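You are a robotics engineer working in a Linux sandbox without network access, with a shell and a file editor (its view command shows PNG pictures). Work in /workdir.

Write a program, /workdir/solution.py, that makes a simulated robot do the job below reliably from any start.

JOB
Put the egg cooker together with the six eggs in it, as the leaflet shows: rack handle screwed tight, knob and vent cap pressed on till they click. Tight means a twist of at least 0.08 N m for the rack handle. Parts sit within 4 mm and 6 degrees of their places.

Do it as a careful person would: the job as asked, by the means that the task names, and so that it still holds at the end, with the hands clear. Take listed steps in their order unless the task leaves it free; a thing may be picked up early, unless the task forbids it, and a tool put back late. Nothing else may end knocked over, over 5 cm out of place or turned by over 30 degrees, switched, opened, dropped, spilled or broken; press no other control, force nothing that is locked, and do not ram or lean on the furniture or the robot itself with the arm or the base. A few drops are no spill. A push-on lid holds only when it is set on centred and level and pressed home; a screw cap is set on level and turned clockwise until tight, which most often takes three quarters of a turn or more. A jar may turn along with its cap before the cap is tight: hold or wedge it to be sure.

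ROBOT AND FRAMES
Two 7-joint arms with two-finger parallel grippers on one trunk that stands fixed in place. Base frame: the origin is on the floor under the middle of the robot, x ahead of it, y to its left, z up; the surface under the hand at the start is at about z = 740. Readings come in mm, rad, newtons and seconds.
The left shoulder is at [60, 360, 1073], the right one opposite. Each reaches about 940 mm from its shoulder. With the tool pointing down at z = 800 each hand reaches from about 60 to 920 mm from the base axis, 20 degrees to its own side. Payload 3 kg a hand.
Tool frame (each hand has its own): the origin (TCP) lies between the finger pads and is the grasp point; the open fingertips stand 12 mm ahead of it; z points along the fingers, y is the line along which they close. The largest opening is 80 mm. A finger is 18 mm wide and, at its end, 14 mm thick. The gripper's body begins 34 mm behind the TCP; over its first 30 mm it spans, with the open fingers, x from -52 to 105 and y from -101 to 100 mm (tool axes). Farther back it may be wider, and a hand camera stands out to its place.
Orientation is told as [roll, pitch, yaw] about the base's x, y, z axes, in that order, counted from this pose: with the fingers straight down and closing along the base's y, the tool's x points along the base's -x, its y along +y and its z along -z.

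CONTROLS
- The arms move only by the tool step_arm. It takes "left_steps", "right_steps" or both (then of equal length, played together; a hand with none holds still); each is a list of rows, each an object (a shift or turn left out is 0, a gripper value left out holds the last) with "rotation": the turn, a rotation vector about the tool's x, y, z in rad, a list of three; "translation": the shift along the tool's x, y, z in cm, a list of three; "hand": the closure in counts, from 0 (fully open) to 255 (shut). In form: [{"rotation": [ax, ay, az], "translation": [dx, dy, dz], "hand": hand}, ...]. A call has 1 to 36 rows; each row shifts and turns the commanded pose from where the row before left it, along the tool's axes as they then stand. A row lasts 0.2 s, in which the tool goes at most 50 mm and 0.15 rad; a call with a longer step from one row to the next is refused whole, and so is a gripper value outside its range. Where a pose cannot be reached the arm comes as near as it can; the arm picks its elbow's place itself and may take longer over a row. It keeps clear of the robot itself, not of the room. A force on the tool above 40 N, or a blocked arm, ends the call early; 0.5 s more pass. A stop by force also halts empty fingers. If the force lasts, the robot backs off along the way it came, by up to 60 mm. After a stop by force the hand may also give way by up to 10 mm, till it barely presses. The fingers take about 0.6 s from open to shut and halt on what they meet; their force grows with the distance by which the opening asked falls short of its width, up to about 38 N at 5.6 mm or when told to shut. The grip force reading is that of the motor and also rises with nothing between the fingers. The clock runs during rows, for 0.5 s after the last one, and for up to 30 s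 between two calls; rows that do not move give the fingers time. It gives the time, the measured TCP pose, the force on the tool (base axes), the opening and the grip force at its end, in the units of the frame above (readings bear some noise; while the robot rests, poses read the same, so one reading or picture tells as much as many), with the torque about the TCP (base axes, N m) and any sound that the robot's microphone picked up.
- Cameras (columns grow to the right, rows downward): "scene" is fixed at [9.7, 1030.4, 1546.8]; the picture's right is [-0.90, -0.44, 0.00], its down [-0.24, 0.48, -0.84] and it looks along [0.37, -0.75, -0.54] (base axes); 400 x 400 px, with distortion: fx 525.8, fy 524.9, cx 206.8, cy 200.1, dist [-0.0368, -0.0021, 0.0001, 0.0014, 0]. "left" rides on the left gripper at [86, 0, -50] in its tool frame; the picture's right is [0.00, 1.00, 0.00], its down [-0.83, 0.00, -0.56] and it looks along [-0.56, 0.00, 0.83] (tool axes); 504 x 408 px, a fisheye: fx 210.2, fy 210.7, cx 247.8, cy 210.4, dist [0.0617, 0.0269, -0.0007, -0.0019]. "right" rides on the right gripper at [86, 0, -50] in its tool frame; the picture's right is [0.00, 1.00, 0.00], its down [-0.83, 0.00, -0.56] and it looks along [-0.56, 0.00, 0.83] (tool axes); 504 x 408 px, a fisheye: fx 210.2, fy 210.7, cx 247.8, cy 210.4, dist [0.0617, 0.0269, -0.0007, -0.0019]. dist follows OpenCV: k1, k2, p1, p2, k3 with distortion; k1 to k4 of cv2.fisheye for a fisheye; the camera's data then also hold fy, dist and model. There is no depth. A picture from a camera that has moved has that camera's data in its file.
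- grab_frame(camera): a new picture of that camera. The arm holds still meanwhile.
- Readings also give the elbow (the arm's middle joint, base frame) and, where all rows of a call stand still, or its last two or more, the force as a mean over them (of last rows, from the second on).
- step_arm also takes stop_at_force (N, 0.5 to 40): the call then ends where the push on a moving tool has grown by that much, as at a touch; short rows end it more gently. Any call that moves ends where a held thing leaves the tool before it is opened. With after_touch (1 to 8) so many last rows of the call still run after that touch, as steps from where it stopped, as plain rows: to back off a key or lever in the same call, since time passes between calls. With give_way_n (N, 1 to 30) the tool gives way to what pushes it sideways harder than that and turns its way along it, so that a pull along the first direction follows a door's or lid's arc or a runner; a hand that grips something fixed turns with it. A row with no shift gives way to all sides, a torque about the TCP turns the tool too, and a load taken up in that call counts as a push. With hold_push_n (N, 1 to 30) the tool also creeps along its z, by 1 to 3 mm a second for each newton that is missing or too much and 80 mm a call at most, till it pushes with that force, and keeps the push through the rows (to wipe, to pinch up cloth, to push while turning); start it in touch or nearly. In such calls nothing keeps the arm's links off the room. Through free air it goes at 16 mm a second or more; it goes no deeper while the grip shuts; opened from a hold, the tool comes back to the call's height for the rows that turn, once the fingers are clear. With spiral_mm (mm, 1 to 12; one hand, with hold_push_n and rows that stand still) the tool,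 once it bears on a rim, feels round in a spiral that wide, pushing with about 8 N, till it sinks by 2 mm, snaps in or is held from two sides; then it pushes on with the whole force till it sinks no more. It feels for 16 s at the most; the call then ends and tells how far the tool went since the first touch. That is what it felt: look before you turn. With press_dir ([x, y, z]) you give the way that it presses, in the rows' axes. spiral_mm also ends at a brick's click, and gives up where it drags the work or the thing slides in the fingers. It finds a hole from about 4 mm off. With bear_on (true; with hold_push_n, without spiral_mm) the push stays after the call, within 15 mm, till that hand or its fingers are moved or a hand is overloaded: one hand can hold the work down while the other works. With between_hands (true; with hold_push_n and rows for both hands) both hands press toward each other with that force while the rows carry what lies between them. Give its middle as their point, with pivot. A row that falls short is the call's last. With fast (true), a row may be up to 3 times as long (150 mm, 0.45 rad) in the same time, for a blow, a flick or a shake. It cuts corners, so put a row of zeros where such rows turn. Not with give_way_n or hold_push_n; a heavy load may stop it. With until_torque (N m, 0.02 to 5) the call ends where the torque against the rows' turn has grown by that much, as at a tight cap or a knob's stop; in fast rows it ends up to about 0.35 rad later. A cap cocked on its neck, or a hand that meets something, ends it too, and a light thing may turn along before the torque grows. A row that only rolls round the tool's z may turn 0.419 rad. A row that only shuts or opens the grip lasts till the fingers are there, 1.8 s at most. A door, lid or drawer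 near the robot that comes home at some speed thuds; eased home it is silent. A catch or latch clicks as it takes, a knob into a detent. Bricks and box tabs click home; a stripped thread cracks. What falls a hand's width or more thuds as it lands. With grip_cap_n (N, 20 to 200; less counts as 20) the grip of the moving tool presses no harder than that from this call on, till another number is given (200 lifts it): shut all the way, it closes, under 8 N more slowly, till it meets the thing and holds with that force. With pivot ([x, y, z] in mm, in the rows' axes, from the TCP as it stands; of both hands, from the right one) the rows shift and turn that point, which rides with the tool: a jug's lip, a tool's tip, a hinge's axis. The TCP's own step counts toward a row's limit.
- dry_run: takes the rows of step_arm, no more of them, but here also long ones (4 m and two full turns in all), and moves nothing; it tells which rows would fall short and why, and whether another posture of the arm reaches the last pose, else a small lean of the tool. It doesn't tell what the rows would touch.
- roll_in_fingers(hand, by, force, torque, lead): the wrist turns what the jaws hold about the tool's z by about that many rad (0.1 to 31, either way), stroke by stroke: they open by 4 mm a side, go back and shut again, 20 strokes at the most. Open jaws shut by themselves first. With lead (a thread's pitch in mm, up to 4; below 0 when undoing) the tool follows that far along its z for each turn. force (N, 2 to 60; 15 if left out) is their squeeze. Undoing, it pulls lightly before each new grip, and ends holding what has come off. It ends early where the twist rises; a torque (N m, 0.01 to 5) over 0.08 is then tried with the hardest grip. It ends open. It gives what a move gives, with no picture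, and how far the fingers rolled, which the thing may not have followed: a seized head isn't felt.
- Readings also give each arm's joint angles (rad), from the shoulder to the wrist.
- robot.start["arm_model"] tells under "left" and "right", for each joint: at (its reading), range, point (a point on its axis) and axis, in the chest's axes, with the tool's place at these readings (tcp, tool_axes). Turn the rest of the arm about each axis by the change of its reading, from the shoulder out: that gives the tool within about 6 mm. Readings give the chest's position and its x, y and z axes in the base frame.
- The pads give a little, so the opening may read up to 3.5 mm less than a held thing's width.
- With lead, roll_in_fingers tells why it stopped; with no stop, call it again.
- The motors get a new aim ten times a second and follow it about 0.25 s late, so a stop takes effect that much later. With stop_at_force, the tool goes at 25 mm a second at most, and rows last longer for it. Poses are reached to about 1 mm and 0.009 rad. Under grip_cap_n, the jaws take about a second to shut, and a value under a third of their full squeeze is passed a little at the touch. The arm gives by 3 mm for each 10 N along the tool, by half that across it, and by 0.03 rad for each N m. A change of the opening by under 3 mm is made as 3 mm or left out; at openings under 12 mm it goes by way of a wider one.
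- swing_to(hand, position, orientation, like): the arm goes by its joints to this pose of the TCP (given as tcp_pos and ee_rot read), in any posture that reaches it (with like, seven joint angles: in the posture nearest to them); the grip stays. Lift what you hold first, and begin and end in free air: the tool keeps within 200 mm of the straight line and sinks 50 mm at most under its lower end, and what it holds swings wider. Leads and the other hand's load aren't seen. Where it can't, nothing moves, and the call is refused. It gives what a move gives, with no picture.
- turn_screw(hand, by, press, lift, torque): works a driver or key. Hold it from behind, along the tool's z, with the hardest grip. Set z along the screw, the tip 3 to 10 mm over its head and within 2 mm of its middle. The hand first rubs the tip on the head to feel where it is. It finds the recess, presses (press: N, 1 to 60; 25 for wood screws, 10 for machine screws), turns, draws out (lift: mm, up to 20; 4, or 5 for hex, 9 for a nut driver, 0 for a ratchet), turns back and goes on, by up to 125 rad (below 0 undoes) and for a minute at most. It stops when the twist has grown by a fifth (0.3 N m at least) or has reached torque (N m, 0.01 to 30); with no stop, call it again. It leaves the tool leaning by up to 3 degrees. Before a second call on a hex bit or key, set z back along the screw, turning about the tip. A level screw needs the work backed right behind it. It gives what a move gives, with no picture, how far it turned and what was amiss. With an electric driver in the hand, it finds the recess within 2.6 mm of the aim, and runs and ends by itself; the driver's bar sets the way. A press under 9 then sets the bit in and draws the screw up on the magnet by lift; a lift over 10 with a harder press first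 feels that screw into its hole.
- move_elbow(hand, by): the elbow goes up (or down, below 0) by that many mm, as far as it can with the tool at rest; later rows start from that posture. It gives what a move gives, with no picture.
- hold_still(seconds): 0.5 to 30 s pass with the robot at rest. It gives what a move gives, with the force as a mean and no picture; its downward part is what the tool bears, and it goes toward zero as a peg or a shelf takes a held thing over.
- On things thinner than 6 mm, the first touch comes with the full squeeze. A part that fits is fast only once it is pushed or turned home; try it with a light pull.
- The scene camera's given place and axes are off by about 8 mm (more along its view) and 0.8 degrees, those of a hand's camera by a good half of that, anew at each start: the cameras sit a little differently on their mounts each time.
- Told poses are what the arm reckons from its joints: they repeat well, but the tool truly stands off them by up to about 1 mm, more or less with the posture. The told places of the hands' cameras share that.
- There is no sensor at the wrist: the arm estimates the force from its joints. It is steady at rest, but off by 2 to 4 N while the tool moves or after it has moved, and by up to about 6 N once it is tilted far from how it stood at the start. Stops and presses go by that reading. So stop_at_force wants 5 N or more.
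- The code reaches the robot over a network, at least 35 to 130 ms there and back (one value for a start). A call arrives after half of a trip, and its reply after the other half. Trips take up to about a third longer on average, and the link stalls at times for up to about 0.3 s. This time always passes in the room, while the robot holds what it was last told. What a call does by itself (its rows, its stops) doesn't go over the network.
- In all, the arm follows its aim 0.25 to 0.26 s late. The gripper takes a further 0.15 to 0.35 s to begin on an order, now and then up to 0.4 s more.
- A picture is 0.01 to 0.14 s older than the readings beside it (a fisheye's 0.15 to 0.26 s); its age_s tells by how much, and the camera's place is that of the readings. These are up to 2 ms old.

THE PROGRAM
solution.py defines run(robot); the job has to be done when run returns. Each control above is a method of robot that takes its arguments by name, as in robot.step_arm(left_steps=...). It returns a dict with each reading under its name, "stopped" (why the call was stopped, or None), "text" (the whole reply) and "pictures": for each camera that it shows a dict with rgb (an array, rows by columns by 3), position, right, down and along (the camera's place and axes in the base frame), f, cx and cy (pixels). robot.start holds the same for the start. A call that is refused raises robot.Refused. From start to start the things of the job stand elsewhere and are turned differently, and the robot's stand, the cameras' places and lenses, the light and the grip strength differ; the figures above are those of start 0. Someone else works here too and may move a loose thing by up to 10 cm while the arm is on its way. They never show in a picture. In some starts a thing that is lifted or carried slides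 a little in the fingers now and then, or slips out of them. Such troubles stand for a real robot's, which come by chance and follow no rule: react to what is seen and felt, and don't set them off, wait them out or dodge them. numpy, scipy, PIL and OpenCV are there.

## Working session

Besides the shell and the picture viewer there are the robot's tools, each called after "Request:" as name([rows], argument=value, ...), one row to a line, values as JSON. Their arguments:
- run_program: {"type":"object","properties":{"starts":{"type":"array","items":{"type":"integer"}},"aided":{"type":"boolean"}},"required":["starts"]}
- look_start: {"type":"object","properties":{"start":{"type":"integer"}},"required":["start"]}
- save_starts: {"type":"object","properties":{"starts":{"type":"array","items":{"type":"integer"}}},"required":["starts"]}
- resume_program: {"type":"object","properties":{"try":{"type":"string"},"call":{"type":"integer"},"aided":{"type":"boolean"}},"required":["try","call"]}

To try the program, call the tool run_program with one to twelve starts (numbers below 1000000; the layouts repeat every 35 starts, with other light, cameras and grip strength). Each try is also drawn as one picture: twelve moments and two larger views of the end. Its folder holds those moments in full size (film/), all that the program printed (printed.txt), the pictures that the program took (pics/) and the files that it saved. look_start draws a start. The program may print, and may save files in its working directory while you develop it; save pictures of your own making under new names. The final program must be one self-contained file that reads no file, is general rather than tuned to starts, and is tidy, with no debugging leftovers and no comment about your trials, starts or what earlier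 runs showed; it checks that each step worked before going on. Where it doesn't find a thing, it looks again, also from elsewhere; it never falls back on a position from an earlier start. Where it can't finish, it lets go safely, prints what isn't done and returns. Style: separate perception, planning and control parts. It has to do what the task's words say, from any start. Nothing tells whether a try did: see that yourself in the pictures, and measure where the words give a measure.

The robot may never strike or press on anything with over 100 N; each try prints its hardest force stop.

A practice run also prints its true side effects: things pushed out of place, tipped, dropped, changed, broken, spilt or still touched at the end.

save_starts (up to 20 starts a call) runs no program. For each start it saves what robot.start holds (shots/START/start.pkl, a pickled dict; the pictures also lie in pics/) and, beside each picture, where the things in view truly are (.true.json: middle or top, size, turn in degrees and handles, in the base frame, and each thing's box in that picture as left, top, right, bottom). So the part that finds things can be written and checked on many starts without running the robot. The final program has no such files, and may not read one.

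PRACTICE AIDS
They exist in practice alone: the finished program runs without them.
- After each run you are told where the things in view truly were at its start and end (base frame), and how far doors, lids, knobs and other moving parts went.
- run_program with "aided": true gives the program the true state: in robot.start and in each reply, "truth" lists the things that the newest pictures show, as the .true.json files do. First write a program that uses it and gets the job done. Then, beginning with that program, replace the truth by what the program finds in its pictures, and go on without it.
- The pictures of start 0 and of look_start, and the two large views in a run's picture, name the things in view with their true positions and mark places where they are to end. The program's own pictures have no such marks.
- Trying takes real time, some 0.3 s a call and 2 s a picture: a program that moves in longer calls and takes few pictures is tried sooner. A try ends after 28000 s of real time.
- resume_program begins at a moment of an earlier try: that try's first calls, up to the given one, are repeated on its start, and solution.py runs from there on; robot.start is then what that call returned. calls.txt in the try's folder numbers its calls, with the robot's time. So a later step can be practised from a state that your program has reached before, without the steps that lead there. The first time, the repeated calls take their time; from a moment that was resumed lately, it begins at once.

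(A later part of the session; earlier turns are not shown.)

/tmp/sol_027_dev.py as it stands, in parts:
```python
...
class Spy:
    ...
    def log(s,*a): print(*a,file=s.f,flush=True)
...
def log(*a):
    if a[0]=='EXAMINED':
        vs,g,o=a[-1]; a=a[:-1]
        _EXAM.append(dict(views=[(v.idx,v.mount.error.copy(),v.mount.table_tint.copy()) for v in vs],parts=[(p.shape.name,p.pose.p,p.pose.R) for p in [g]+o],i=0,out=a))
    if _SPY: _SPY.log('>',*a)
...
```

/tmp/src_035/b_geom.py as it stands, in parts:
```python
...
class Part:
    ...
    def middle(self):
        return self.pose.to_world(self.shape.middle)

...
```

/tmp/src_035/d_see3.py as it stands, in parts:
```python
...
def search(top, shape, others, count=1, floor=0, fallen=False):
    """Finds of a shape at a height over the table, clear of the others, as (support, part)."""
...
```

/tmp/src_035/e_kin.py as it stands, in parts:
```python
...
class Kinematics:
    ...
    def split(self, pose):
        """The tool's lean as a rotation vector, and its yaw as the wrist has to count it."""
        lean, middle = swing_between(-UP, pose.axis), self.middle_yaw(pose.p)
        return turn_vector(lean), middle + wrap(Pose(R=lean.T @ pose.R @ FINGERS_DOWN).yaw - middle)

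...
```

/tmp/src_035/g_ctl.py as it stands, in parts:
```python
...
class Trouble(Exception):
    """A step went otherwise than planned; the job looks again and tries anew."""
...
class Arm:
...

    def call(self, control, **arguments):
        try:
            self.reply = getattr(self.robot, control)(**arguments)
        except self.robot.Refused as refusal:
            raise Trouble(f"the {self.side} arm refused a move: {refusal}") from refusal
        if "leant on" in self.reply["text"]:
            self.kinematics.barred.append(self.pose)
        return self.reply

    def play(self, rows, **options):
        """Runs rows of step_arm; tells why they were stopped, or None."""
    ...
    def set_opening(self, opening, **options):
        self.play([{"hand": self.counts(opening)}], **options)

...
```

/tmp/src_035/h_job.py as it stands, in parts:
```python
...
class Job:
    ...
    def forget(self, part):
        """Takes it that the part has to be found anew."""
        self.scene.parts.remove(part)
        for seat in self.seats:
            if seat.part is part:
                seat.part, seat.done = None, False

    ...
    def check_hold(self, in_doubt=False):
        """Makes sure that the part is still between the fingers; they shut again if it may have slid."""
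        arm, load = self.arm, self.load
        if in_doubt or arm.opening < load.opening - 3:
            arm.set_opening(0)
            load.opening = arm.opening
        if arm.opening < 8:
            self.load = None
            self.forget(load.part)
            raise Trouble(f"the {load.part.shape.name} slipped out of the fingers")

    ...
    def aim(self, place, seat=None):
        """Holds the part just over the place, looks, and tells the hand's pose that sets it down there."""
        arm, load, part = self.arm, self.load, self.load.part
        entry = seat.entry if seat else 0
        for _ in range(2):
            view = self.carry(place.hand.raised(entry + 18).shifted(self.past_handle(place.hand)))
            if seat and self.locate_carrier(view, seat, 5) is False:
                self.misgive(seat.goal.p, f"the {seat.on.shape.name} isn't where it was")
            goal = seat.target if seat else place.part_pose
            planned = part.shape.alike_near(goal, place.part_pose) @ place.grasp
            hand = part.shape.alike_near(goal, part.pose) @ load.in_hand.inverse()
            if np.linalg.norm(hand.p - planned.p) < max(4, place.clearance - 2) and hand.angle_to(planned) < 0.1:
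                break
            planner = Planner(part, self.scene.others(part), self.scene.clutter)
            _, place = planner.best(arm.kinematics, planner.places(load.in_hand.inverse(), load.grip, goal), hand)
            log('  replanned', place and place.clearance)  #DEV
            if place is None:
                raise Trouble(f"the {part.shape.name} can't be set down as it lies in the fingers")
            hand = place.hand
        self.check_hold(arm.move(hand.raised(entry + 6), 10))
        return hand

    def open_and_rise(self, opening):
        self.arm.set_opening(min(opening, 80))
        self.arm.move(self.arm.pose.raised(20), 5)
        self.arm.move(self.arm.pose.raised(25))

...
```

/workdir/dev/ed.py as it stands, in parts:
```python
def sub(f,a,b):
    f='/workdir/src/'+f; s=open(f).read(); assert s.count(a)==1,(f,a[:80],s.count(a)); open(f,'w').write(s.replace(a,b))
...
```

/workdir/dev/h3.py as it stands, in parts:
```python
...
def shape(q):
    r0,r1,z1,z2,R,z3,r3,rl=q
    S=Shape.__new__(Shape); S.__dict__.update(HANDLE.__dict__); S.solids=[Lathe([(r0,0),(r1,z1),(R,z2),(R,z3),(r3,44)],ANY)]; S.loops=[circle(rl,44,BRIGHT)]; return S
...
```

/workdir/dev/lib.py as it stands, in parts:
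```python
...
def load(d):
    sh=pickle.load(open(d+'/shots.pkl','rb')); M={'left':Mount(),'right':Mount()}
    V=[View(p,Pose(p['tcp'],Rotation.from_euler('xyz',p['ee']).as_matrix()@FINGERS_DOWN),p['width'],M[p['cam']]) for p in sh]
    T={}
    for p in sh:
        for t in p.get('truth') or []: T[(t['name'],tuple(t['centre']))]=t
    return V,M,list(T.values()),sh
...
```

```bash
cd /workdir; cat > /tmp/slips.py <<'E'
import glob,re
for f in sorted(glob.glob('runs/0*/log.txt')):
    L=open(f).read().split('\n'); part='?'
    for i,l in enumerate(L):
        if l.startswith('> plan'): part=' '.join(l.split()[2:4])
        if l.startswith('#') and 'left the tool' in l:
            prev=[x for x in L[:i] if x.startswith('#') and ' w ' in x][-1]
            nx=[x for x in L[i+1:] if x.startswith('#') and ' w ' in x][:2]
            g=lambda x:(re.search(r' w ([\d.]+) g ([\d.-]+)',x).groups(), re.search(r'F \[.*?, .*?, (.*?)\]',x).group(1))
            print(f.split('/')[1],part,'before',g(prev),'at',g(l),'next',[g(x) for x in nx])
E
python3 /tmp/slips.py; echo; cat > /tmp/slides.py <<'E'
import glob,re,collections
# openings while holding, relative to the opening when gripped
for f in sorted(glob.glob('runs/0[23]*/log.txt')):
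    L=open(f).read().split('\n'); part='?'; w0=None
    for i,l in enumerate(L):
        if l.startswith('> plan'): part=' '.join(l.split()[2:4]); w0=None
        m=re.search(r' w ([\d.]+) g ([\d.-]+)',l)
        if not (l.startswith('#') and m): continue
        w,g=map(float,m.groups())
        if 'grip_cap_n' in l: w0=w; g0=g; low=w; continue
        if w0 is None: continue
        if w>w0+3 or 'left the tool' in l: w0=None; continue
        if w<low-1.5: low=w; print(f.split('/')[1],part,l.split()[0],w0,g0,'->',w,g)
E
python3 /tmp/slides.py | head -70
```

```text
014_start18 egg seat before (('41.0', '19.2'), '-0.9') at (('20.4', '0.1'), '-0.4') next [(('0.0', '0.9'), '-1.0'), (('79.2', '0.1'), '0.8')]
014_start21 poaching cup before (('55.0', '16.8'), '0.1') at (('42.2', '0.0'), '-1.0') next [(('8.8', '0.0'), '0.7'), (('80.1', '0.0'), '-0.4')]
014_start23 egg seat before (('41.1', '16.9'), '-2.2') at (('33.3', '0.1'), '-0.3') next [(('3.6', '0.2'), '-0.3'), (('0.0', '27.8'), '-0.8')]
014_start3 poaching cup before (('55.9', '18.2'), '-0.8') at (('32.1', '0.0'), '-0.4') next [(('5.3', '0.0'), '0.0'), (('80.0', '0.1'), '0.6')]
014_start3 poaching cup before (('56.0', '17.9'), '-1.3') at (('39.0', '0.0'), '1.1') next [(('9.9', '0.2'), '0.9'), (('80.0', '0.0'), '0.4')]
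016_start16 egg seat before (('41.7', '18.3'), '-0.1') at (('9.2', '0.1'), '1.6') next [(('0.6', '0.1'), '1.4'), (('0.6', '0.0'), '1.2')]
016_start18 poaching cup before (('56.1', '19.9'), '-0.4') at (('21.3', '0.1'), '-0.2') next [(('0.0', '22.5'), '-0.4'), (('0.0', '23.0'), '-1.1')]
016_start21 rack handle before (('26.4', '28.1'), '-0.6') at (('0.0', '21.6'), '-1.3') next [(('0.0', '21.8'), '-1.6'), (('0.0', '21.8'), '-2.1')]
016_start23 egg seat before (('41.3', '16.1'), '-0.8') at (('37.4', '0.0'), '0.3') next [(('21.6', '0.0'), '0.5'), (('0.0', '34.2'), '0.6')]
019_start21 egg seat before (('41.8', '18.9'), '-1.1') at (('17.4', '0.1'), '-2.2') next [(('0.0', '11.1'), '-2.2'), (('0.0', '11.9'), '0.2')]
019_start23 egg seat before (('40.6', '16.6'), '-0.4') at (('24.7', '0.0'), '-1.0') next [(('9.1', '0.2'), '-1.7'), (('0.0', '34.3'), '8.3')]
019_start5 rack seat before (('15.6', '28.1'), '-0.4') at (('0.0', '21.9'), '-0.2') next [(('0.0', '22.2'), '0.4'), (('0.0', '22.2'), '-1.3')]
020_start50 poaching cup before (('55.4', '17.8'), '0.5') at (('47.6', '0.1'), '-1.8') next [(('15.7', '0.0'), '-1.8'), (('0.0', '0.1'), '0.4')]
020_start52 egg seat before (('33.6', '17.4'), '2.9') at (('12.4', '0.7'), '3.8') next [(('0.0', '0.4'), '9.4'), (('0.0', '0.0'), '1.1')]
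021_start78 egg seat before (('40.9', '17.4'), '-2.4') at (('32.8', '0.1'), '-0.9') next [(('16.2', '0.0'), '-1.3'), (('0.0', '5.7'), '-0.6')]
021_start81 egg seat before (('41.2', '17.2'), '-2.1') at (('23.0', '0.0'), '-0.4') next [(('1.8', '0.0'), '0.1'), (('0.0', '0.0'), '-1.9')]
021_start83 egg seat before (('41.1', '19.7'), '-2.7') at (('28.3', '0.0'), '-0.2') next [(('12.5', '0.0'), '-0.2'), (('0.0', '32.6'), '-0.2')]
021_start87 lid seat before (('23.9', '24.2'), '-1.5') at (('0.0', '19.1'), '0.0') next [(('0.0', '18.7'), '0.7'), (('0.0', '18.8'), '0.4')]
022_start76 poaching cup before (('55.9', '17.1'), '0.1') at (('44.2', '0.0'), '-1.6') next [(('23.1', '0.0'), '-1.5'), (('0.0', '23.9'), '-0.9')]
025_start89 egg SHIFT before (('52.3', '20.8'), '-0.9') at (('33.5', '0.0'), '0.9') next [(('12.7', '0.1'), '1.0'), (('0.0', '27.0'), '-0.3')]
026_start116 egg seat before (('39.4', '16.0'), '-0.1') at (('11.9', '0.1'), '-0.5') next [(('0.0', '21.5'), '-0.2'), (('0.0', '21.8'), '0.2')]
026_start117 egg seat before (('41.2', '18.0'), '-0.3') at (('27.4', '0.3'), '0.3') next [(('1.7', '0.0'), '0.5'), (('0.0', '1.2'), '-0.2')]
026_start123 egg SHIFT before (('41.2', '15.9'), '-2.8') at (('28.3', '0.0'), '-0.9') next [(('1.1', '0.1'), '0.1'), (('0.0', '21.7'), '-0.7')]
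026_start123 egg seat before (('40.7', '15.9'), '-2.0') at (('29.4', '0.0'), '-0.3') next [(('0.0', '0.1'), '-0.4'), (('0.0', '0.0'), '-0.8')]
027_start124 poaching cup before (('55.9', '18.4'), '-1.2') at (('46.2', '0.1'), '-0.8') next [(('26.2', '0.1'), '-0.7'), (('0.0', '5.2'), '-0.2')]
027_start144 poaching cup before (('54.8', '18.4'), '-1.0') at (('41.2', '0.0'), '-2.5') next [(('13.3', '0.0'), '-1.8'), (('0.0', '3.1'), '1.7')]
027_start144 poaching cup before (('55.7', '16.2'), '-0.5') at (('39.4', '0.1'), '0.6') next [(('11.6', '0.1'), '0.1'), (('0.0', '0.2'), '1.3')]
027_start144 poaching cup before (('56.0', '18.0'), '-0.8') at (('23.2', '0.0'), '-0.3') next [(('0.0', '20.8'), '-0.1'), (('0.0', '21.1'), '-0.4')]
029_start153 lid seat before (('23.8', '25.3'), '0.8') at (('0.0', '18.7'), '1.0') next [(('0.0', '18.0'), '1.1'), (('0.0', '18.8'), '-0.7')]
029_start162 egg seat before (('41.0', '18.5'), '1.4') at (('26.1', '2.6'), '5.3') next [(('5.9', '5.9'), '16.3'), (('0.0', '4.8'), '1.3')]
029_start162 egg seat before (('40.6', '17.4'), '0.6') at (('12.9', '0.0'), '1.2') next [(('0.0', '14.0'), '1.5'), (('0.0', '13.9'), '1.3')]
029_start162 poaching cup before (('55.0', '18.7'), '1.8') at (('15.2', '0.1'), '1.5') next [(('0.0', '3.8'), '1.6'), (('0.0', '3.9'), '1.0')]
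030_start161 water beaker before (('33.2', '18.5'), '0.2') at (('16.0', '0.0'), '0.3') next [(('0.0', '11.0'), '0.4'), (('0.0', '10.6'), '0.0')]
030_start161 rack handle before (('26.4', '30.5'), '-0.3') at (('0.0', '24.1'), '1.4') next [(('0.0', '24.3'), '-1.3'), (('0.0', '23.6'), '-2.1')]
030_start161 lid seat before (('23.8', '31.5'), '-2.0') at (('0.0', '24.1'), '1.4') next [(('0.0', '23.7'), '0.6'), (('0.0', '24.1'), '-0.7')]

020_start49 egg seat #236 41.1 18.0 -> 39.3 14.9
026_start116 egg seat #186 41.6 18.2 -> 39.4 16.0
027_start140 egg seat #169 40.7 16.2 -> 39.1 15.3
027_start140 egg seat #170 40.7 16.2 -> 36.8 14.3
```

```bash
cd /workdir; sed -n 1,75p src/f_plan2.py; grep -H -B3 "passed its limit" runs/02[4-9]_*/log.txt runs/03*/log.txt | cut -c1-250 | head -40
```

```text
class Seat:
    """Where a part belongs: on the part of which other seat, and at which point of it."""

    def __init__(self, shape, on=None, point=(0, 0, 0), entry=0, press=0):
        self.shape, self.on, self.local = shape, on, Pose(point)
        self.level = on.level + point[2] if on else TABLE
        self.entry = entry  # height over the seat at which the part meets the rim or the pin
        self.press = press  # force that makes it click home
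        self.part = None
        self.done = False  # the part is in it, and fast if it has to be

    @property
    def goal(self):
        return (self.on.part.pose if self.on.part else self.on.goal) @ self.local

    @property
    def target(self):
        """The goal, drawn a little against the tier's play in the base, so that the two plays don't add up."""
        play = self.on.goal.p - self.on.part.pose.p if self.on.shape is TIER else np.zeros(3)
        return self.goal.shifted(np.clip(play / 2, -1, 1) * (1, 1, 0))

    @property
    def fastens(self):
        return self.press > 0 or self.shape is HANDLE

    def holds(self, part):
        """Whether the part, as it was measured, sits right; one that is still to be made fast stands higher."""
        right = Part(self.shape, self.shape.alike_near(self.goal, part.pose))
        tolerance = 4 + self.fastens * self.entry / 2
        return np.linalg.norm(part.middle - right.middle) < tolerance and part.pose.angle_to(right.pose) < 0.11


def leaflet_steps():
    """The seats in the leaflet's order."""
    base = Seat(BASE)
    rack, tier = Seat(RACK, base, (0, 0, 40), 16), Seat(TIER, base, (0, 0, 47.8), 9)
    lid = Seat(LID, tier, (0, 0, 87.7), 8)
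    return [base, Seat(KNOB, base, (*SHAFT, 29.5), 10, press=24), Seat(BEAKER, base, (*WELL, 14), 14),
            rack, Seat(HANDLE, rack, (0, 0, 41), 11), *(Seat(EGG, rack, (*hole, 5), 6) for hole in EGG_HOLES),
            tier, *(Seat(CUP, tier, (*hole, 74), 13) for hole in CUP_HOLES),
            lid, Seat(CAP, lid, (0, 0, 70.5), 7, press=24)]


class Strategy:
    """Chooses what to move next: the part whose turn it is, or first one that has to make room."""

    ROOMY, CRAMPED = 3.0, 1.5  # clearances of the hand that are wanted, and that will do

    def __init__(self, scene, seats):
        self.scene, self.seats = scene, seats
        self.within_reach = []  # loose parts that the growing cooker won't wall in
        self.shifted = []

    def next_move(self, arms):
        """The next move, or None if there is no way."""
        due = []
        for shape in dict.fromkeys(seat.shape for seat in self.seats if not seat.part):
            due.append(shape)
            # Nothing is built on the knob or the beaker: one that can't be got at yet may wait.
            if shape not in (KNOB, BEAKER) or shape in self.scene.missing():
                break
        moves = (self._rescue(arms, shape) or self._toward(arms, shape) for shape in due)
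        move = self._take_down(arms, due) or next(filter(None, moves), None)
        if move and not move.seat:
            self.shifted.append(move.part)
        return move

    def _open_seats(self, shape):
        return [seat for seat in self.seats if seat.shape is shape and not seat.part]

    def _toward(self, arms, shape):
        """A move that brings a part of the shape into its seat, or nearer to that."""
        seats, parts = self._open_seats(shape), [part for part in self.scene.loose() if part.shape is shape]
runs/025_start109/log.txt-#34 step r 16 {'stop_at_force': 5} t93.2 [400.1, -8.9, 795.1] [0.1, -0.3, 23.4] F [-1.7, -0.6, -0.1] w 28.1 g 26.1 stopped in row 8 (right hand): touch 
runs/025_start109/log.txt-#35 step r 10 {'stop_at_force': 5} t95.1 [399.5, -8.7, 788.3] [0.1, -0.3, 23.5] F [-1.3, -1.3, 0.1] w 28.1 g 26.2 stopped in row 7 (right hand): touch 
runs/025_start109/log.txt->   touch 1.5
runs/025_start109/log.txt:#36 step r 6 {'hold_push_n': 24, 'press_dir': [0.004999979166692708, -0.001999973666735683, 0.9999855000517082], 'spiral_mm': 3} t103.8 [400.3, -11.3, 782.6] [-0.1, -0.3, 24.2] F [-3.1, -1.5, -0.1] w 27.3 g 26.6 stopped in r
--
runs/025_start89/log.txt-#134 step r 14  t371.6 [376.7, -153.3, 801.4] [0.0, -0.2, 20.7] F [0.2, -0.8, 0.8] w 79.6 g 0.0  
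runs/025_start89/log.txt-#135 shot 34 right 
runs/025_start89/log.txt-#136 step r 13  t375.1 [381.8, -153.9, 806.8] [-1.8, -0.5, 77.9] F [-1.8, -2.5, 22.7] w 79.6 g 0.0  
runs/025_start89/log.txt:#137 step r 2  t376.1 [382.3, -152.8, 806.7] [-2.1, -0.6, 77.9] F [-0.1, -0.1, 1.4] w 79.7 g 0.0 stopped in row 2 (right hand): the force on the tool passed its limit at 43 N (the readings are from after the stop); the comman
runs/025_start89/log.txt:> TROUBLE stopped in row 2 (right hand): the force on the tool passed its limit at 43 N (the readings are from after the stop); the commanded pose is now the measured one
--
runs/025_start89/log.txt-#146 shot 37 right 
runs/025_start89/log.txt-#147 step r 14  t408.7 [377.5, -153.2, 802.1] [-0.3, -0.1, 20.7] F [0.5, -1.5, 0.1] w 79.6 g 0.1  [('stops so far', '1, the hardest at 43 N')]
runs/025_start89/log.txt-#148 shot 38 right 
runs/025_start89/log.txt:#149 step r 13  t412.1 [380.3, -154.1, 808.8] [0.1, -0.1, 78.0] F [0.4, -1.2, 2.8] w 79.6 g 0.0 stopped in row 13 (right hand): the force on the tool passed its limit at 40 N (the readings are from after the stop); the comman
runs/025_start89/log.txt:> TROUBLE stopped in row 13 (right hand): the force on the tool passed its limit at 40 N (the readings are from after the stop); the commanded pose is now the measured one
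--
runs/025_start89/log.txt-#158 shot 41 right 
runs/025_start89/log.txt-#159 step r 14  t439.0 [376.3, -154.3, 802.7] [0.2, 0.0, 20.8] F [1.1, -0.6, 0.9] w 79.6 g 0.0  [('stops so far', '2, the hardest at 43 N')]
runs/025_start89/log.txt-#160 shot 42 right 
runs/025_start89/log.txt:#161 step r 13  t442.5 [380.9, -155.7, 808.1] [-0.2, 0.1, 78.0] F [-0.8, -0.9, 3.1] w 79.6 g 0.0 stopped in row 13 (right hand): the force on the tool passed its limit at 40 N (the readings are from after the stop); the comma
runs/025_start89/log.txt:> TROUBLE stopped in row 13 (right hand): the force on the tool passed its limit at 40 N (the readings are from after the stop); the commanded pose is now the measured one
--
runs/025_start89/log.txt-#170 shot 45 right 
runs/025_start89/log.txt-#171 step r 14  t474.5 [376.8, -153.1, 802.2] [0.0, -0.1, 20.4] F [-0.4, -0.7, -0.4] w 79.6 g 0.1  [('stops so far', '3, the hardest at 43 N')]
runs/025_start89/log.txt-#172 shot 46 right 
runs/025_start89/log.txt:#173 step r 13  t478.0 [378.9, -154.1, 808.3] [-0.2, -0.2, 78.3] F [-0.4, -0.5, 3.0] w 79.6 g 0.0 stopped in row 13 (right hand): the force on the tool passed its limit at 40 N (the readings are from after the stop); the comm
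runs/025_start89/log.txt:> TROUBLE stopped in row 13 (right hand): the force on the tool passed its limit at 40 N (the readings are from after the stop); the commanded pose is now the measured one
--
runs/025_start89/log.txt-#181 shot 49 right 
runs/025_start89/log.txt-#182 step r 14  t504.7 [377.0, -153.4, 802.1] [0.0, -0.1, 20.7] F [0.3, -1.2, -0.2] w 79.6 g 0.1  [('stops so far', '4, the hardest at 43 N')]
runs/025_start89/log.txt-#183 shot 50 right 
runs/025_start89/log.txt:#184 step r 13  t508.1 [379.5, -155.5, 808.0] [-0.3, -0.1, 77.9] F [0.5, -0.6, 2.1] w 79.6 g 0.0 stopped in row 13 (right hand): the force on the tool passed its limit at 40 N (the readings are from after the stop); the comma
runs/025_start89/log.txt:> TROUBLE stopped in row 13 (right hand): the force on the tool passed its limit at 40 N (the readings are from after the stop); the commanded pose is now the measured one
--
runs/025_start89/log.txt-#193 shot 53 right 
runs/025_start89/log.txt-#194 step r 14  t540.5 [376.9, -154.2, 801.9] [-0.1, -0.2, 20.6] F [1.0, -0.5, -0.1] w 79.6 g 0.0  [('stops so far', '5, the hardest at 43 N')]
runs/025_start89/log.txt-#195 shot 54 right 
runs/025_start89/log.txt:#196 step r 13  t544.1 [378.0, -154.0, 808.2] [-0.4, -0.1, 78.2] F [-0.6, -0.7, 1.5] w 79.6 g 0.1 stopped in row 13 (right hand): the force on the tool passed its limit at 40 N (the readings are from after the stop); the comm
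runs/025_start89/log.txt:> TROUBLE stopped in row 13 (right hand): the force on the tool passed its limit at 40 N (the readings are from after the stop); the commanded pose is now the measured one
```

```bash
cd /workdir; cat src/c_parts.py; grep -h "SEATED lid\|SEATED upper" runs/03[04]*/log.txt | cut -c1-70
```

```text
# -----------------------------------------------------------------------------
# The cooker's parts and the hand.  A part's y axis runs along its long side;
# the base's control panel lies on its -x side.
# -----------------------------------------------------------------------------

WELL, SHAFT = (-114.0, -40.0), (-111.0, 38.0)
EGG_HOLES = [(x, y) for y in (0, -60, 60) for x in (35, -35)]
EGG_ROCKS = 7.5  # an egg in its hole rocks about a point this far under its middle
EGG_TAPER = 0.04  # by which share an egg is wider toward its foot, and narrower toward its tip
CUP_HOLES = [(x, y) for x in (32.7, -32.7) for y in (-50, 50)]


def lip(z0, z1):
    """The low wall round the top of the base and of the tier."""
    return ([Prism((2, 82), 1, z0, z1, (x, 0)) for x in (-69, 69)]
            + [Prism((55, 2), 1, z0, z1, (0, y)) for y in (-96, 96)]
            + [Prism(3, 3, z0, z1, (x, y)) for x in (-63, 63) for y in (-90, 90)])


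def egg_profile():
    angles = np.linspace(0.15, math.pi - 0.15, 15)
    return list(zip(21.3 * np.sin(angles) * (1 + EGG_TAPER * np.cos(angles)), 28 - 28.05 * np.cos(angles)))


BASE = Shape(
    "base",
    [Prism((77, 104), 31, 0, 40.5), Prism((40, 74.5), 12.5, 0, 28, (-102.3, 0)), *lip(40, 56),
     Prism((5, 75), 1, 40, 47.5, (-72, 0)), Lathe([(2.8, 28), (2.8, 39)], -BRIGHT, SHAFT)],
    [Loop((66.6, 93.5), 20, 56, -BRIGHT), Loop((66.6, 93.5), 20, 40.7, BRIGHT),
     Loop((76.6, 103.4), 31, 47.6, BRIGHT + PALE / 2, keep=lambda p: p[:, 0] > -60),
     Loop((40, 74.1), 12.5, 28, BRIGHT + PALE / 2, (-101.6, 0), keep=lambda p: p[:, 0] < -84),
     circle(16.5, 28, -BRIGHT, WELL)],
    tint=(-0.15, 0.29, 0.3), symmetry=2 * math.pi, decks=(14, 28, 40))
RACK = Shape(
    "rack",
    [Prism((65, 92), 18, 0, 15), Lathe([(7.8, 19), (7.8, 41)], -BRIGHT), Lathe([(3, 41), (3, 51)], -TEAL)],
    [Loop((64.7, 91.5), 18, 19.6, TEAL + BRIGHT), *(circle(18.5, 19.6, -BRIGHT, at) for at in EGG_HOLES),
     *(circle(16, 15, -TEAL, at) for at in EGG_HOLES)],
    tint=(-0.67, 0.29, -0.15), symmetry=math.pi, decks=(5, 12, 19), bulk=[Prism((65, 92), 18, 0, 19)])
TIER = Shape(
    "upper tier",
    [Prism((75, 102), 28, 0, 88), *lip(88, 96), Lathe([(7.8, 88), (7.8, 118)], -BRIGHT)],
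    [Loop((66.5, 93.4), 20, 96.4, -BRIGHT), Loop((74.7, 101.6), 28, 88.4, BRIGHT),
     *(circle(24.9, 88.5, -BRIGHT, at) for at in CUP_HOLES)],
    tint=(-0.14, 0.2, 0.15), symmetry=math.pi, decks=(74, 88), hollow=True)
LID = Shape(
    "lid",
    [Prism((75, 102), 28, 0, 20), Prism((69, 96), 22, 20, 34), Prism((61.5, 88.7), 14.5, 34, 46),
     Lathe([(15.8, 46.4), (12.8, 50), (11.8, 50.5), (11.8, 70.3), (5.8, 70.3), (5.8, 77)], -BRIGHT)],
    [Loop((61.1, 88.1), 14.5, 47.2, BRIGHT), Loop((74.6, 101.5), 28, 18, PALE / 2 + TEAL / 2)],
    tint=(-0.2, 0.27, 0.05), plain=0.4, symmetry=math.pi, decks=(46,), hollow=True)
CUP = Shape("poaching cup", [Lathe([(19.3, 0), (21.5, 13.5), (27.5, 13.5), (28.3, 32)], RED)],
            [circle(25.8, 32, -BRIGHT)], tint=(0.39, -0.38, -0.6), fallen=(58.7, 87.5, 180))
KNOB = Shape("timer knob", [Lathe([(14.5, 0), (13, 18)], -BRIGHT)], [circle(3, 0, -BRIGHT)],
             tint=(-0.15, 0.19, -0.75), plain=0.55, fallen=(94.8, 180))
CAP = Shape("vent cap", [Lathe([(11.8, 0), (11.8, 12.4), (9.8, 14.7)], RED)], [circle(5.8, 0, -BRIGHT)],
            tint=(0.67, 0.13, -0.37), plain=0.6, fallen=(90, 180))
BEAKER = Shape("water beaker", [Lathe([(12.6, 0), (17, 66)], ANY)],
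               [circle(14.6, 66, -BRIGHT), circle(17.2, 66, BRIGHT)],
               tint=(-0.08, 0.14, -0.3), plain=0.45, fallen=(86.2,))
EGG = Shape("egg", [Lathe(egg_profile(), ANY)], tint=(0.02, -0.04, -0.1), plain=0.62, tilts=(0, 87))
HANDLE = Shape("rack handle", [Lathe([(7.9, 0), (6.8, 26.8), (13.7, 31.6), (13.7, 41.6), (12, 44)], ANY)],
               [circle(11.9, 44, BRIGHT)], tint=(-0.68, 0.23, -0.35), tilts=(0, 79), fallen=(180,))
LEAFLET = Shape("leaflet", [Prism((153, 210), 1, 0, 2)],
                [Loop((148.5, 210), 1, 2, BRIGHT + PALE, (-4.5, 0), keep=lambda p: p[:, 0] > 85, spacing=6)],
                tint=(-0.16, 0.23, 0.25), symmetry=2 * math.pi, tilts=(60,))

# The hand in the tool's axes.
CAMERA = np.array([86.0, 0.0, -50.0])
PALM = Prism((19, 101), 6, -60, -34)
HAND_BODY = [PALM, Prism((26, 102), 8, -106, -60), Prism((17, 18), 1, -80, -42, (-37, 0)),
             Prism((16, 18), 1, -82, -47, (89, 0)), Prism((26, 8), 1, -96, -68, (50, 0))]
# The edges of the dark pads of the fully open fingers, as the hand's camera sees them.
PADS = Shape("pads", [PALM], [Line(*np.multiply(line, (1, side, 1)), -BRIGHT) for side in (-1, 1) for line in (
    ((9, 41, 9), (9, 47, 9), (0, 0, 1)), ((9, 49, 7), (9, 49, -4), (0, 1, 0)),
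    ((7, 49, -5.3), (-5, 49, -5.3), (0, 0, -1)), ((-9.5, 41, -5.3), (-9.5, 47, -5.3), (-1, 0, 0)))])


def finger_solids(opening):
    sections = (((9, 7), 7, -8, 12), ((9.5, 7), 12, -19, -8), ((10.5, 10), 16, -34, -19))
    return [Prism(half, 1, z0, z1, (0, side * (opening / 2 + out)))
            for side in (-1, 1) for half, out, z0, z1 in sections]
> SEATED upper tier True [ 0.3 -0.5  0.5] 0.1 q3 -0.157
> SEATED lid True [ 0.3 -0.   0.4] 0.2 q3 0.115
> SEATED upper tier True [ 0.3 -0.4  0.5] 0.1 q3 0.159
> SEATED lid True [ 0.3  0.3 -0.3] 0.4 q3 0.101
> SEATED upper tier True [ 0.3 -0.2  0.2] 0.3 q3 0.695
> SEATED lid True [-0.6 -0.9  0.1] 0.8 q3 0.859
> SEATED upper tier True [ 0.4 -0.5  0.7] 0.2 q3 0.986
> SEATED lid True [-0.3  1.  -0.2] 0.3 q3 -0.168
> SEATED upper tier True [0.3 0.  1.5] 0.2 q3 -0.288
> SEATED lid True [-0.8 -0.5  0.5] 0.2 q3 -0.079
> SEATED upper tier True [ 0.2 -0.4  0.1] 0.1 q3 0.374
> SEATED lid True [ 0.3  1.  -0.2] 0.7 q3 1.077
> SEATED upper tier True [ 0.6 -0.4  0.5] 0.1 q3 0.14
> SEATED lid True [-0.8  0.7  0.8] 0.3 q3 0.042
> SEATED upper tier True [ 0.2 -0.1  0.2] 0.0 q3 0.824
> SEATED lid True [ 0.1  0.5 -0.4] 0.7 q3 0.452
> SEATED upper tier True [-0.  -0.2  0.7] 0.1 q3 0.953
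> SEATED lid True [ 0.1  0.5 -0.1] 0.7 q3 -0.063
> SEATED upper tier True [-0.3  0.2 -0.1] 0.1 q3 0.426
> SEATED lid True [0.4 0.7 0.5] 0.8 q3 0.382
> SEATED upper tier True [ 0.2 -1.3  0.4] 0.2 q3 0.227
> SEATED lid True [-0.3 -0.2 -0.4] 0.4 q3 0.12
> SEATED upper tier True [ 0.3 -0.3  0.9] 0.1 q3 0.103
> SEATED lid True [-0.7 -0.4 -0.5] 0.4 q3 0.295
> SEATED upper tier True [ 0.7  0.4 -0.4] 0.1 q3 0.188
> SEATED lid True [-0.7  0.   0.4] 0.6 q3 -0.332
> SEATED upper tier True [ 0.8 -0.5 -0.1] 0.1 q3 0.291
> SEATED lid True [ 0.4  0.4 -0.1] 0.8 q3 0.25
> SEATED upper tier True [-0.1 -0.5  0.5] 0.2 q3 0.469
> SEATED lid True [ 0.6 -1.3 -0.5] 0.3 q3 0.752
> SEATED upper tier True [ 0.4 -0.3  0.8] 0.1 q3 -0.073
> SEATED lid True [-0.9  0.3 -0.4] 0.4 q3 -0.016
> SEATED upper tier True [-0.1  0.1  0.4] 0.1 q3 0.044
> SEATED lid True [ 0.1 -1.  -0.2] 0.5 q3 0.18
> SEATED upper tier True [-0.7 -0.1  0.4] 0.0 q3 0.454
> SEATED lid True [-0.6  0.2  0.3] 1.5 q3 0.161
> SEATED upper tier True [ 0.2 -0.8  0.1] 0.1 q3 -0.403
> SEATED lid True [0.3 1.  0.2] 0.2 q3 0.161
> SEATED upper tier True [ 0.9  0.1 -0.4] 0.0 q3 0.119
> SEATED lid True [-0.5  1.  -0.3] 0.9 q3 -0.093
> SEATED upper tier True [-0.2 -0.4  0.4] 0.0 q3 -0.127
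> SEATED lid True [-0.4  0.7 -0.1] 0.1 q3 0.148
> SEATED upper tier True [-0.4 -0.3  0. ] 0.0 q3 0.354
> SEATED lid True [ 1.5 -0.8 -0.3] 0.5 q3 0.021
> SEATED upper tier True [0.3 0.3 0.5] 0.1 q3 0.222
> SEATED lid True [ 1.1  1.4 -0.1] 0.4 q3 0.527
> SEATED upper tier True [ 0.2  0.6 -0.2] 0.1 q3 0.588
> SEATED lid True [-0.1 -0.3 -0.4] 0.3 q3 0.173
```

```bash
cd /workdir; cat > /tmp/e1.py <<'E'
exec(open('/workdir/dev/ed.py').read())
sub('g_ctl.py','''    def call(self, control, **arguments):''','''    @property
    def emptied(self):
        """Whether the last move ended because what the fingers held has left them."""
        return "left the tool" in str(self.reply.get("stopped"))

    def call(self, control, **arguments):''')
sub('g_ctl.py','''            self.kinematics.barred.append(self.pose)
        return self.reply''','''            self.kinematics.barred.append(self.pose)
        if self.emptied:
            raise Trouble(f"the {self.side} hand has lost its hold")
        return self.reply''')
sub('h_job.py','''        if in_doubt or arm.opening < load.opening - 3:
            arm.set_opening(0)
            load.opening = arm.opening
        if arm.opening < 8:
            self.load = None
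            self.forget(load.part)
''','''        if not arm.emptied and (in_doubt or arm.opening < load.opening - 3):
            arm.set_opening(0)
            load.opening = arm.opening
        if arm.emptied or arm.opening < 0.6 * load.grip.width:
            self.load = None
            self.forget(load.part)
            self.open_and_rise(load.grip.width)  # the part may lie right under the fingertips
''')
sub('h_job.py','''            goal = seat.target if seat else place.part_pose
''','''            log('  AIM', view.idx, part.shape.name, part.middle.round(2), seat and seat.on.part.middle.round(2))  #DEV
            goal = seat.target if seat else place.part_pose
''')
E
cat dev/ed.py; python3 /tmp/e1.py; diff /tmp/src_035/h_job.py src/h_job.py; diff /tmp/src_035/g_ctl.py src/g_ctl.py; cat dev/mk.sh; sed -n 1,170p src/d_see4.py
```

```text
def sub(f,a,b):
    f='/workdir/src/'+f; s=open(f).read(); assert s.count(a)==1,(f,a[:80],s.count(a)); open(f,'w').write(s.replace(a,b))
def cut(f,a,z,b):
    """Replaces from a up to (not including) z."""
    f='/workdir/src/'+f; s=open(f).read(); assert s.count(a)==1,(f,a[:80],s.count(a)); i=s.index(a); j=s.index(z,i+1) if z else len(s); open(f,'w').write(s[:i]+b+s[j:])
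268c268
<         if in_doubt or arm.opening < load.opening - 3:
---
>         if not arm.emptied and (in_doubt or arm.opening < load.opening - 3):
271c271
<         if arm.opening < 8:
---
>         if arm.emptied or arm.opening < 0.6 * load.grip.width:
273a274
>             self.open_and_rise(load.grip.width)  # the part may lie right under the fingertips
316a318
>             log('  AIM', view.idx, part.shape.name, part.middle.round(2), seat and seat.on.part.middle.round(2))  #DEV
51a52,56
>     @property
>     def emptied(self):
>         """Whether the last move ended because what the fingers held has left them."""
>         return "left the tool" in str(self.reply.get("stopped"))
> 
58a64,65
>         if self.emptied:
>             raise Trouble(f"the {self.side} hand has lost its hold")
#!/bin/bash
# mk.sh extra files -> solution.py
cd /workdir; cat src/[a-h]_*.py "$@" > solution.py; python3 -c "import ast;ast.parse(open('solution.py').read())"


COUNTS = {RACK: 1, BASE: 1, TIER: 1, LID: 1, CUP: 4, BEAKER: 1, HANDLE: 1, KNOB: 1, CAP: 1, EGG: 6}
WORK_AREA = (180, -600), (1000, 560)
SURE, LIKELY = 0.42, 0.25  # support from which a find is believed: at once, and after a closer look


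class Scene:
    """What is known to be on the table."""

    def __init__(self):
        self.parts = []
        self.table = self.clutter = None  # maps of the table top and of the low things on it
        self.felt = None  # those of the low things that the fingers have met

    def of(self, shape):
        return [part for part in self.parts if part.shape is shape]

    def loose(self):
        """The parts that still lie about."""
        return [part for part in self.parts if part.shape in COUNTS and part.shape is not BASE and not part.on]

    def others(self, *parts):
        return [other for other in self.parts if other not in parts]

    def lacks(self, shape):
        return COUNTS[shape] - len(self.of(shape))

    def missing(self):
        return [shape for shape in COUNTS if self.lacks(shape) > 0]

    def move(self, part, pose):
        """Notes a part's new pose; what it carries goes along."""
        for rider in self.parts:
            if rider.on is part:
                self.move(rider, pose @ part.pose.inverse() @ rider.pose)
        part.pose = pose

    def calibrate(self, views):
        """Learns the cameras' colours and mounts from the large parts, wherever they stand."""
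        for mount in {id(view.mount): view.mount for view in views}.values():
            learn_table_tint([view for view in views if view.mount is mount])
        top, parts = TopView(views, *WORK_AREA, 5), []
        for shape in (RACK, BASE, TIER, LID, CUP):
            parts += [Part(shape, pose) for pose in top.places(shape, 0, COUNTS[shape], parts)]
        fit(views, parts, [on_table(part.shape, 8) for part in parts], spans=(10, 8, 6, 4, 3, 2), calibrate=True)
        self.parts = [part for part in parts if (support(views, part, parts) or 0) > 0.3]

    def refine(self, views):
        """Fits all parts and the cameras' mounts together; the pads tie each camera to its fingers."""
        fit(views + [view.of_hand() for view in views], self.parts + [Part(PADS, Pose())],
            [on_table(part.shape, 2) for part in self.parts] + [doubt(0, 0)], spans=(4, 3, 2, 2), calibrate=True)
        for egg in self.of(EGG):
            egg.pose = egg.pose.raised(max(0, TABLE - egg.floor))

    def add_leaflet(self, views):
        """The leaflet stands behind the parts, and is in the way of the hands there."""
        nearest = np.median([part.middle[0] for part in self.parts]) + 50
        top = TopView(views, (nearest, WORK_AREA[0][1]), (1250, WORK_AREA[1][1]), 5)
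        finds = best_finds(search(top, LEAFLET, self.parts), self.parts)
        log('leaflet', [(round(s, 2), p.middle.round()) for s, p in finds[:2]])  #DEV
        self.parts += [part for _, part in finds[:1]]

    def complete(self, views, needed):
        """Adds missing parts that rest on the table with the needed support; returns places for a closer look."""
        top, hints = TopView(views, *WORK_AREA, 2.5), []
        for shape in self.missing():
            wanted = self.lacks(shape)
            for score, part in best_finds(search(top, shape, self.parts, wanted), self.parts)[:wanted]:
                log('find', shape.name, round(score, 2), part.middle.round(1), round(part.pose.tilt, 2))  #DEV
                if score > needed:
                    self.parts.append(part)
                elif score > 0.1:
                    hints.append(part.middle)
        return hints

    def guesses(self, views, shape, place):
        """Where a shape that was lost near a place may lie, on the table or on a large part; the likeliest first."""
        finds = search(TopView(views, *WORK_AREA, 2.5), shape, self.parts, self.lacks(shape), fallen=True)
        for carrier in self.parts:
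            if carrier.shape.decks and any(unit(view.camera.p - carrier.middle)[2] > 0.65 for view in views):
                top = TopView(views, carrier.pose.p[:2] - 170, carrier.pose.p[:2] + 170, 2.5)
                for deck in carrier.shape.decks:
                    floor = carrier.pose.p[2] + deck - TABLE
                    finds += [(score, part) for score, part in search(top, shape, self.parts, -1, floor, fallen=True)
                              if carrier.distance(np.array([[*part.middle[:2], carrier.pose.p[2] + 8]]))[0] < 0]
        finds = [(score * (1 + math.exp(-np.linalg.norm((part.middle - place)[:2]) / 100)), part)
                 for score, part in finds if score > 0.08]
        log('guesses', shape.name, [(round(s, 2), p.middle.round(), round(np.degrees(p.pose.tilt))) for s, p in best_finds(finds, self.parts)[:4]])  #DEV
        return [part for _, part in best_finds(finds, self.parts)]

    def _match(self, views, part, guess, doubts, reach, axes=np.eye(3)[:2]):
        """The support for the part's best pose near a guess in close pictures, and that pose."""
        found, others = Part(part.shape, guess), self.others(part)
        if reach:
            snap(views, found, others, reach, axes)
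        fit(views, [found], [doubts], others, (4, 3, 2))
        return support(views, found, others, shaded=True) or 0, found.pose

    def locate(self, views, part, doubts, reach=10):
        """Corrects a part's pose from close pictures; tells whether they show it there, or None if it is hidden."""
        score, pose = self._match(views, part, part.pose, doubts, reach)
        log('  locate', part.shape.name, round(score, 2), (pose.to_world(part.shape.middle) - part.middle).round(1), np.degrees(turn_vector(pose.R @ part.pose.R.T)).round(1))  #DEV
        if score < (0.28 if part.shape.reach > 35 else 0.42):
            return False if exposure(views, part, self.others(part)) > 0.3 else None
        self.move(part, pose)
        return True

    def lies_otherwise(self, views, part):
        """Whether pictures that leave a doubt about the part's pose show it plainly at a different tilt."""
        score = support(views, part, self.others(part), shaded=True) or 0
        if score > part.shape.plain:
            return False
        better, found = identify(views, part, self.others(part))
        log('  OTHERWISE', part.shape.name, round(score, 2), round(better, 2), round(np.degrees(found.pose.tilt)))  #DEV
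        return better > max(part.shape.plain, score + 0.1) and abs(found.pose.tilt - part.pose.tilt) > 0.2

    def locate_held(self, view, part):
        """Corrects the pose of a part in the fingers.

        The more it would have slid, the clearer that has to show; most of all along the line of sight.
        """
        axes, sight, finds = view.hand.R, unit(part.middle - view.camera.p), [(0.3, part.pose)]
        slides = [(0, 1.3, 0.012, 0, 0), (8, 3, 0.012, 0, 0.1), (12, 4, (0.05, 0.2, 0.05), 0, 0.16)]
        slides += [(14, 4, 0.15, roll, 0.16) for roll in (-0.3, 0.3) if part.shape is EGG]
        for reach, shift, angle, roll, handicap in slides:
            start = part.pose.turned(turn(roll * axes[:, 0]), part.middle)
            score, pose = self._match([view], part, start, doubt((shift, 1, shift), angle, axes), reach, axes.T[::2])
            depth = abs((pose.to_world(part.shape.middle) - part.middle) @ sight)
            finds.append((score - handicap - 0.025 * max(0, depth - 2), pose))
        was = Part(part.shape, part.pose)  #DEV
        part.pose = max(finds, key=lambda find: find[0])[1]
        log('  held', part.shape.name, np.round([f[0] for f in finds[1:]], 2), ((part.middle - was.middle) @ axes).round(1), (np.degrees(turn_vector(part.pose.R @ was.pose.R.T)) @ axes).round(1))  #DEV

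    def lean_across(self, view, egg, goal):
        """What a picture can tell of an egg's lean in its hole: its turn about the level line of sight."""
        toward = unit((view.camera.p - egg.middle) * (1, 1, 0))
        pivot = goal.to_world(EGG.middle - UP * EGG_ROCKS)
        starts = (goal.turned(turn(toward * lean), pivot) for lean in (0, -0.17, 0.17))
        finds = (self._match([view], egg, start, rocking(EGG_ROCKS, 0.15, 0.5), 0) for start in starts)
        score, pose = max(finds, key=lambda find: find[0])
        log('  lean', round(score, 2), round(np.degrees(turn_vector(swing_between(UP, pose.axis)) @ toward), 1))  #DEV
        return (score > SURE) * turn_vector(swing_between(UP, pose.axis)) @ toward * toward

    def review(self, views):
        """Forgets loose parts that new pictures no longer show at their places."""
        self.follow_cooker(views)
        for part in self.loose():
            above = [view for view in views
                     if unit(view.camera.p - part.middle)[2] > 0.8 and view.sees(part.middle[None])[0]]
            if above and self.locate(above, part, sliding(part.shape, 2), 6) is False:
                self.parts.remove(part)

    def stack(self):
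        """The cooker's large parts as far as it is built, from the base up."""
        return sorted((part for part in self.parts if part.shape.decks and (part.on or part.shape is BASE)),
                      key=lambda part: part.pose.p[2])

    def follow_cooker(self, views):
        """Measures the cooker anew, and searches for it by its uppermost large part if it has been shifted."""
        base, top = self.stack()[0], self.stack()[-1]
        if self.locate(views, top, sliding(top.shape, 3)) is False:
            area = TopView(views, top.pose.p[:2] - 260, top.pose.p[:2] + 260, 5)
            finds = search(area, top.shape, self.loose(), floor=top.pose.p[2] - TABLE)
            for score, find in best_finds(finds, self.loose())[:1]:
                if score > SURE:
                    self.move(base, top.shape.alike_near(find.pose, top.pose) @ top.pose.inverse() @ base.pose)
        if top.shape is RACK:
            self.locate(views, base, sliding(BASE, 3), 6)
            self.locate(views, top, sliding(RACK, 3), 6)
```

```bash
cd /workdir; dev/mk.sh dev/dbg.py; wc -l solution.py
```

```text
2654 solution.py
```

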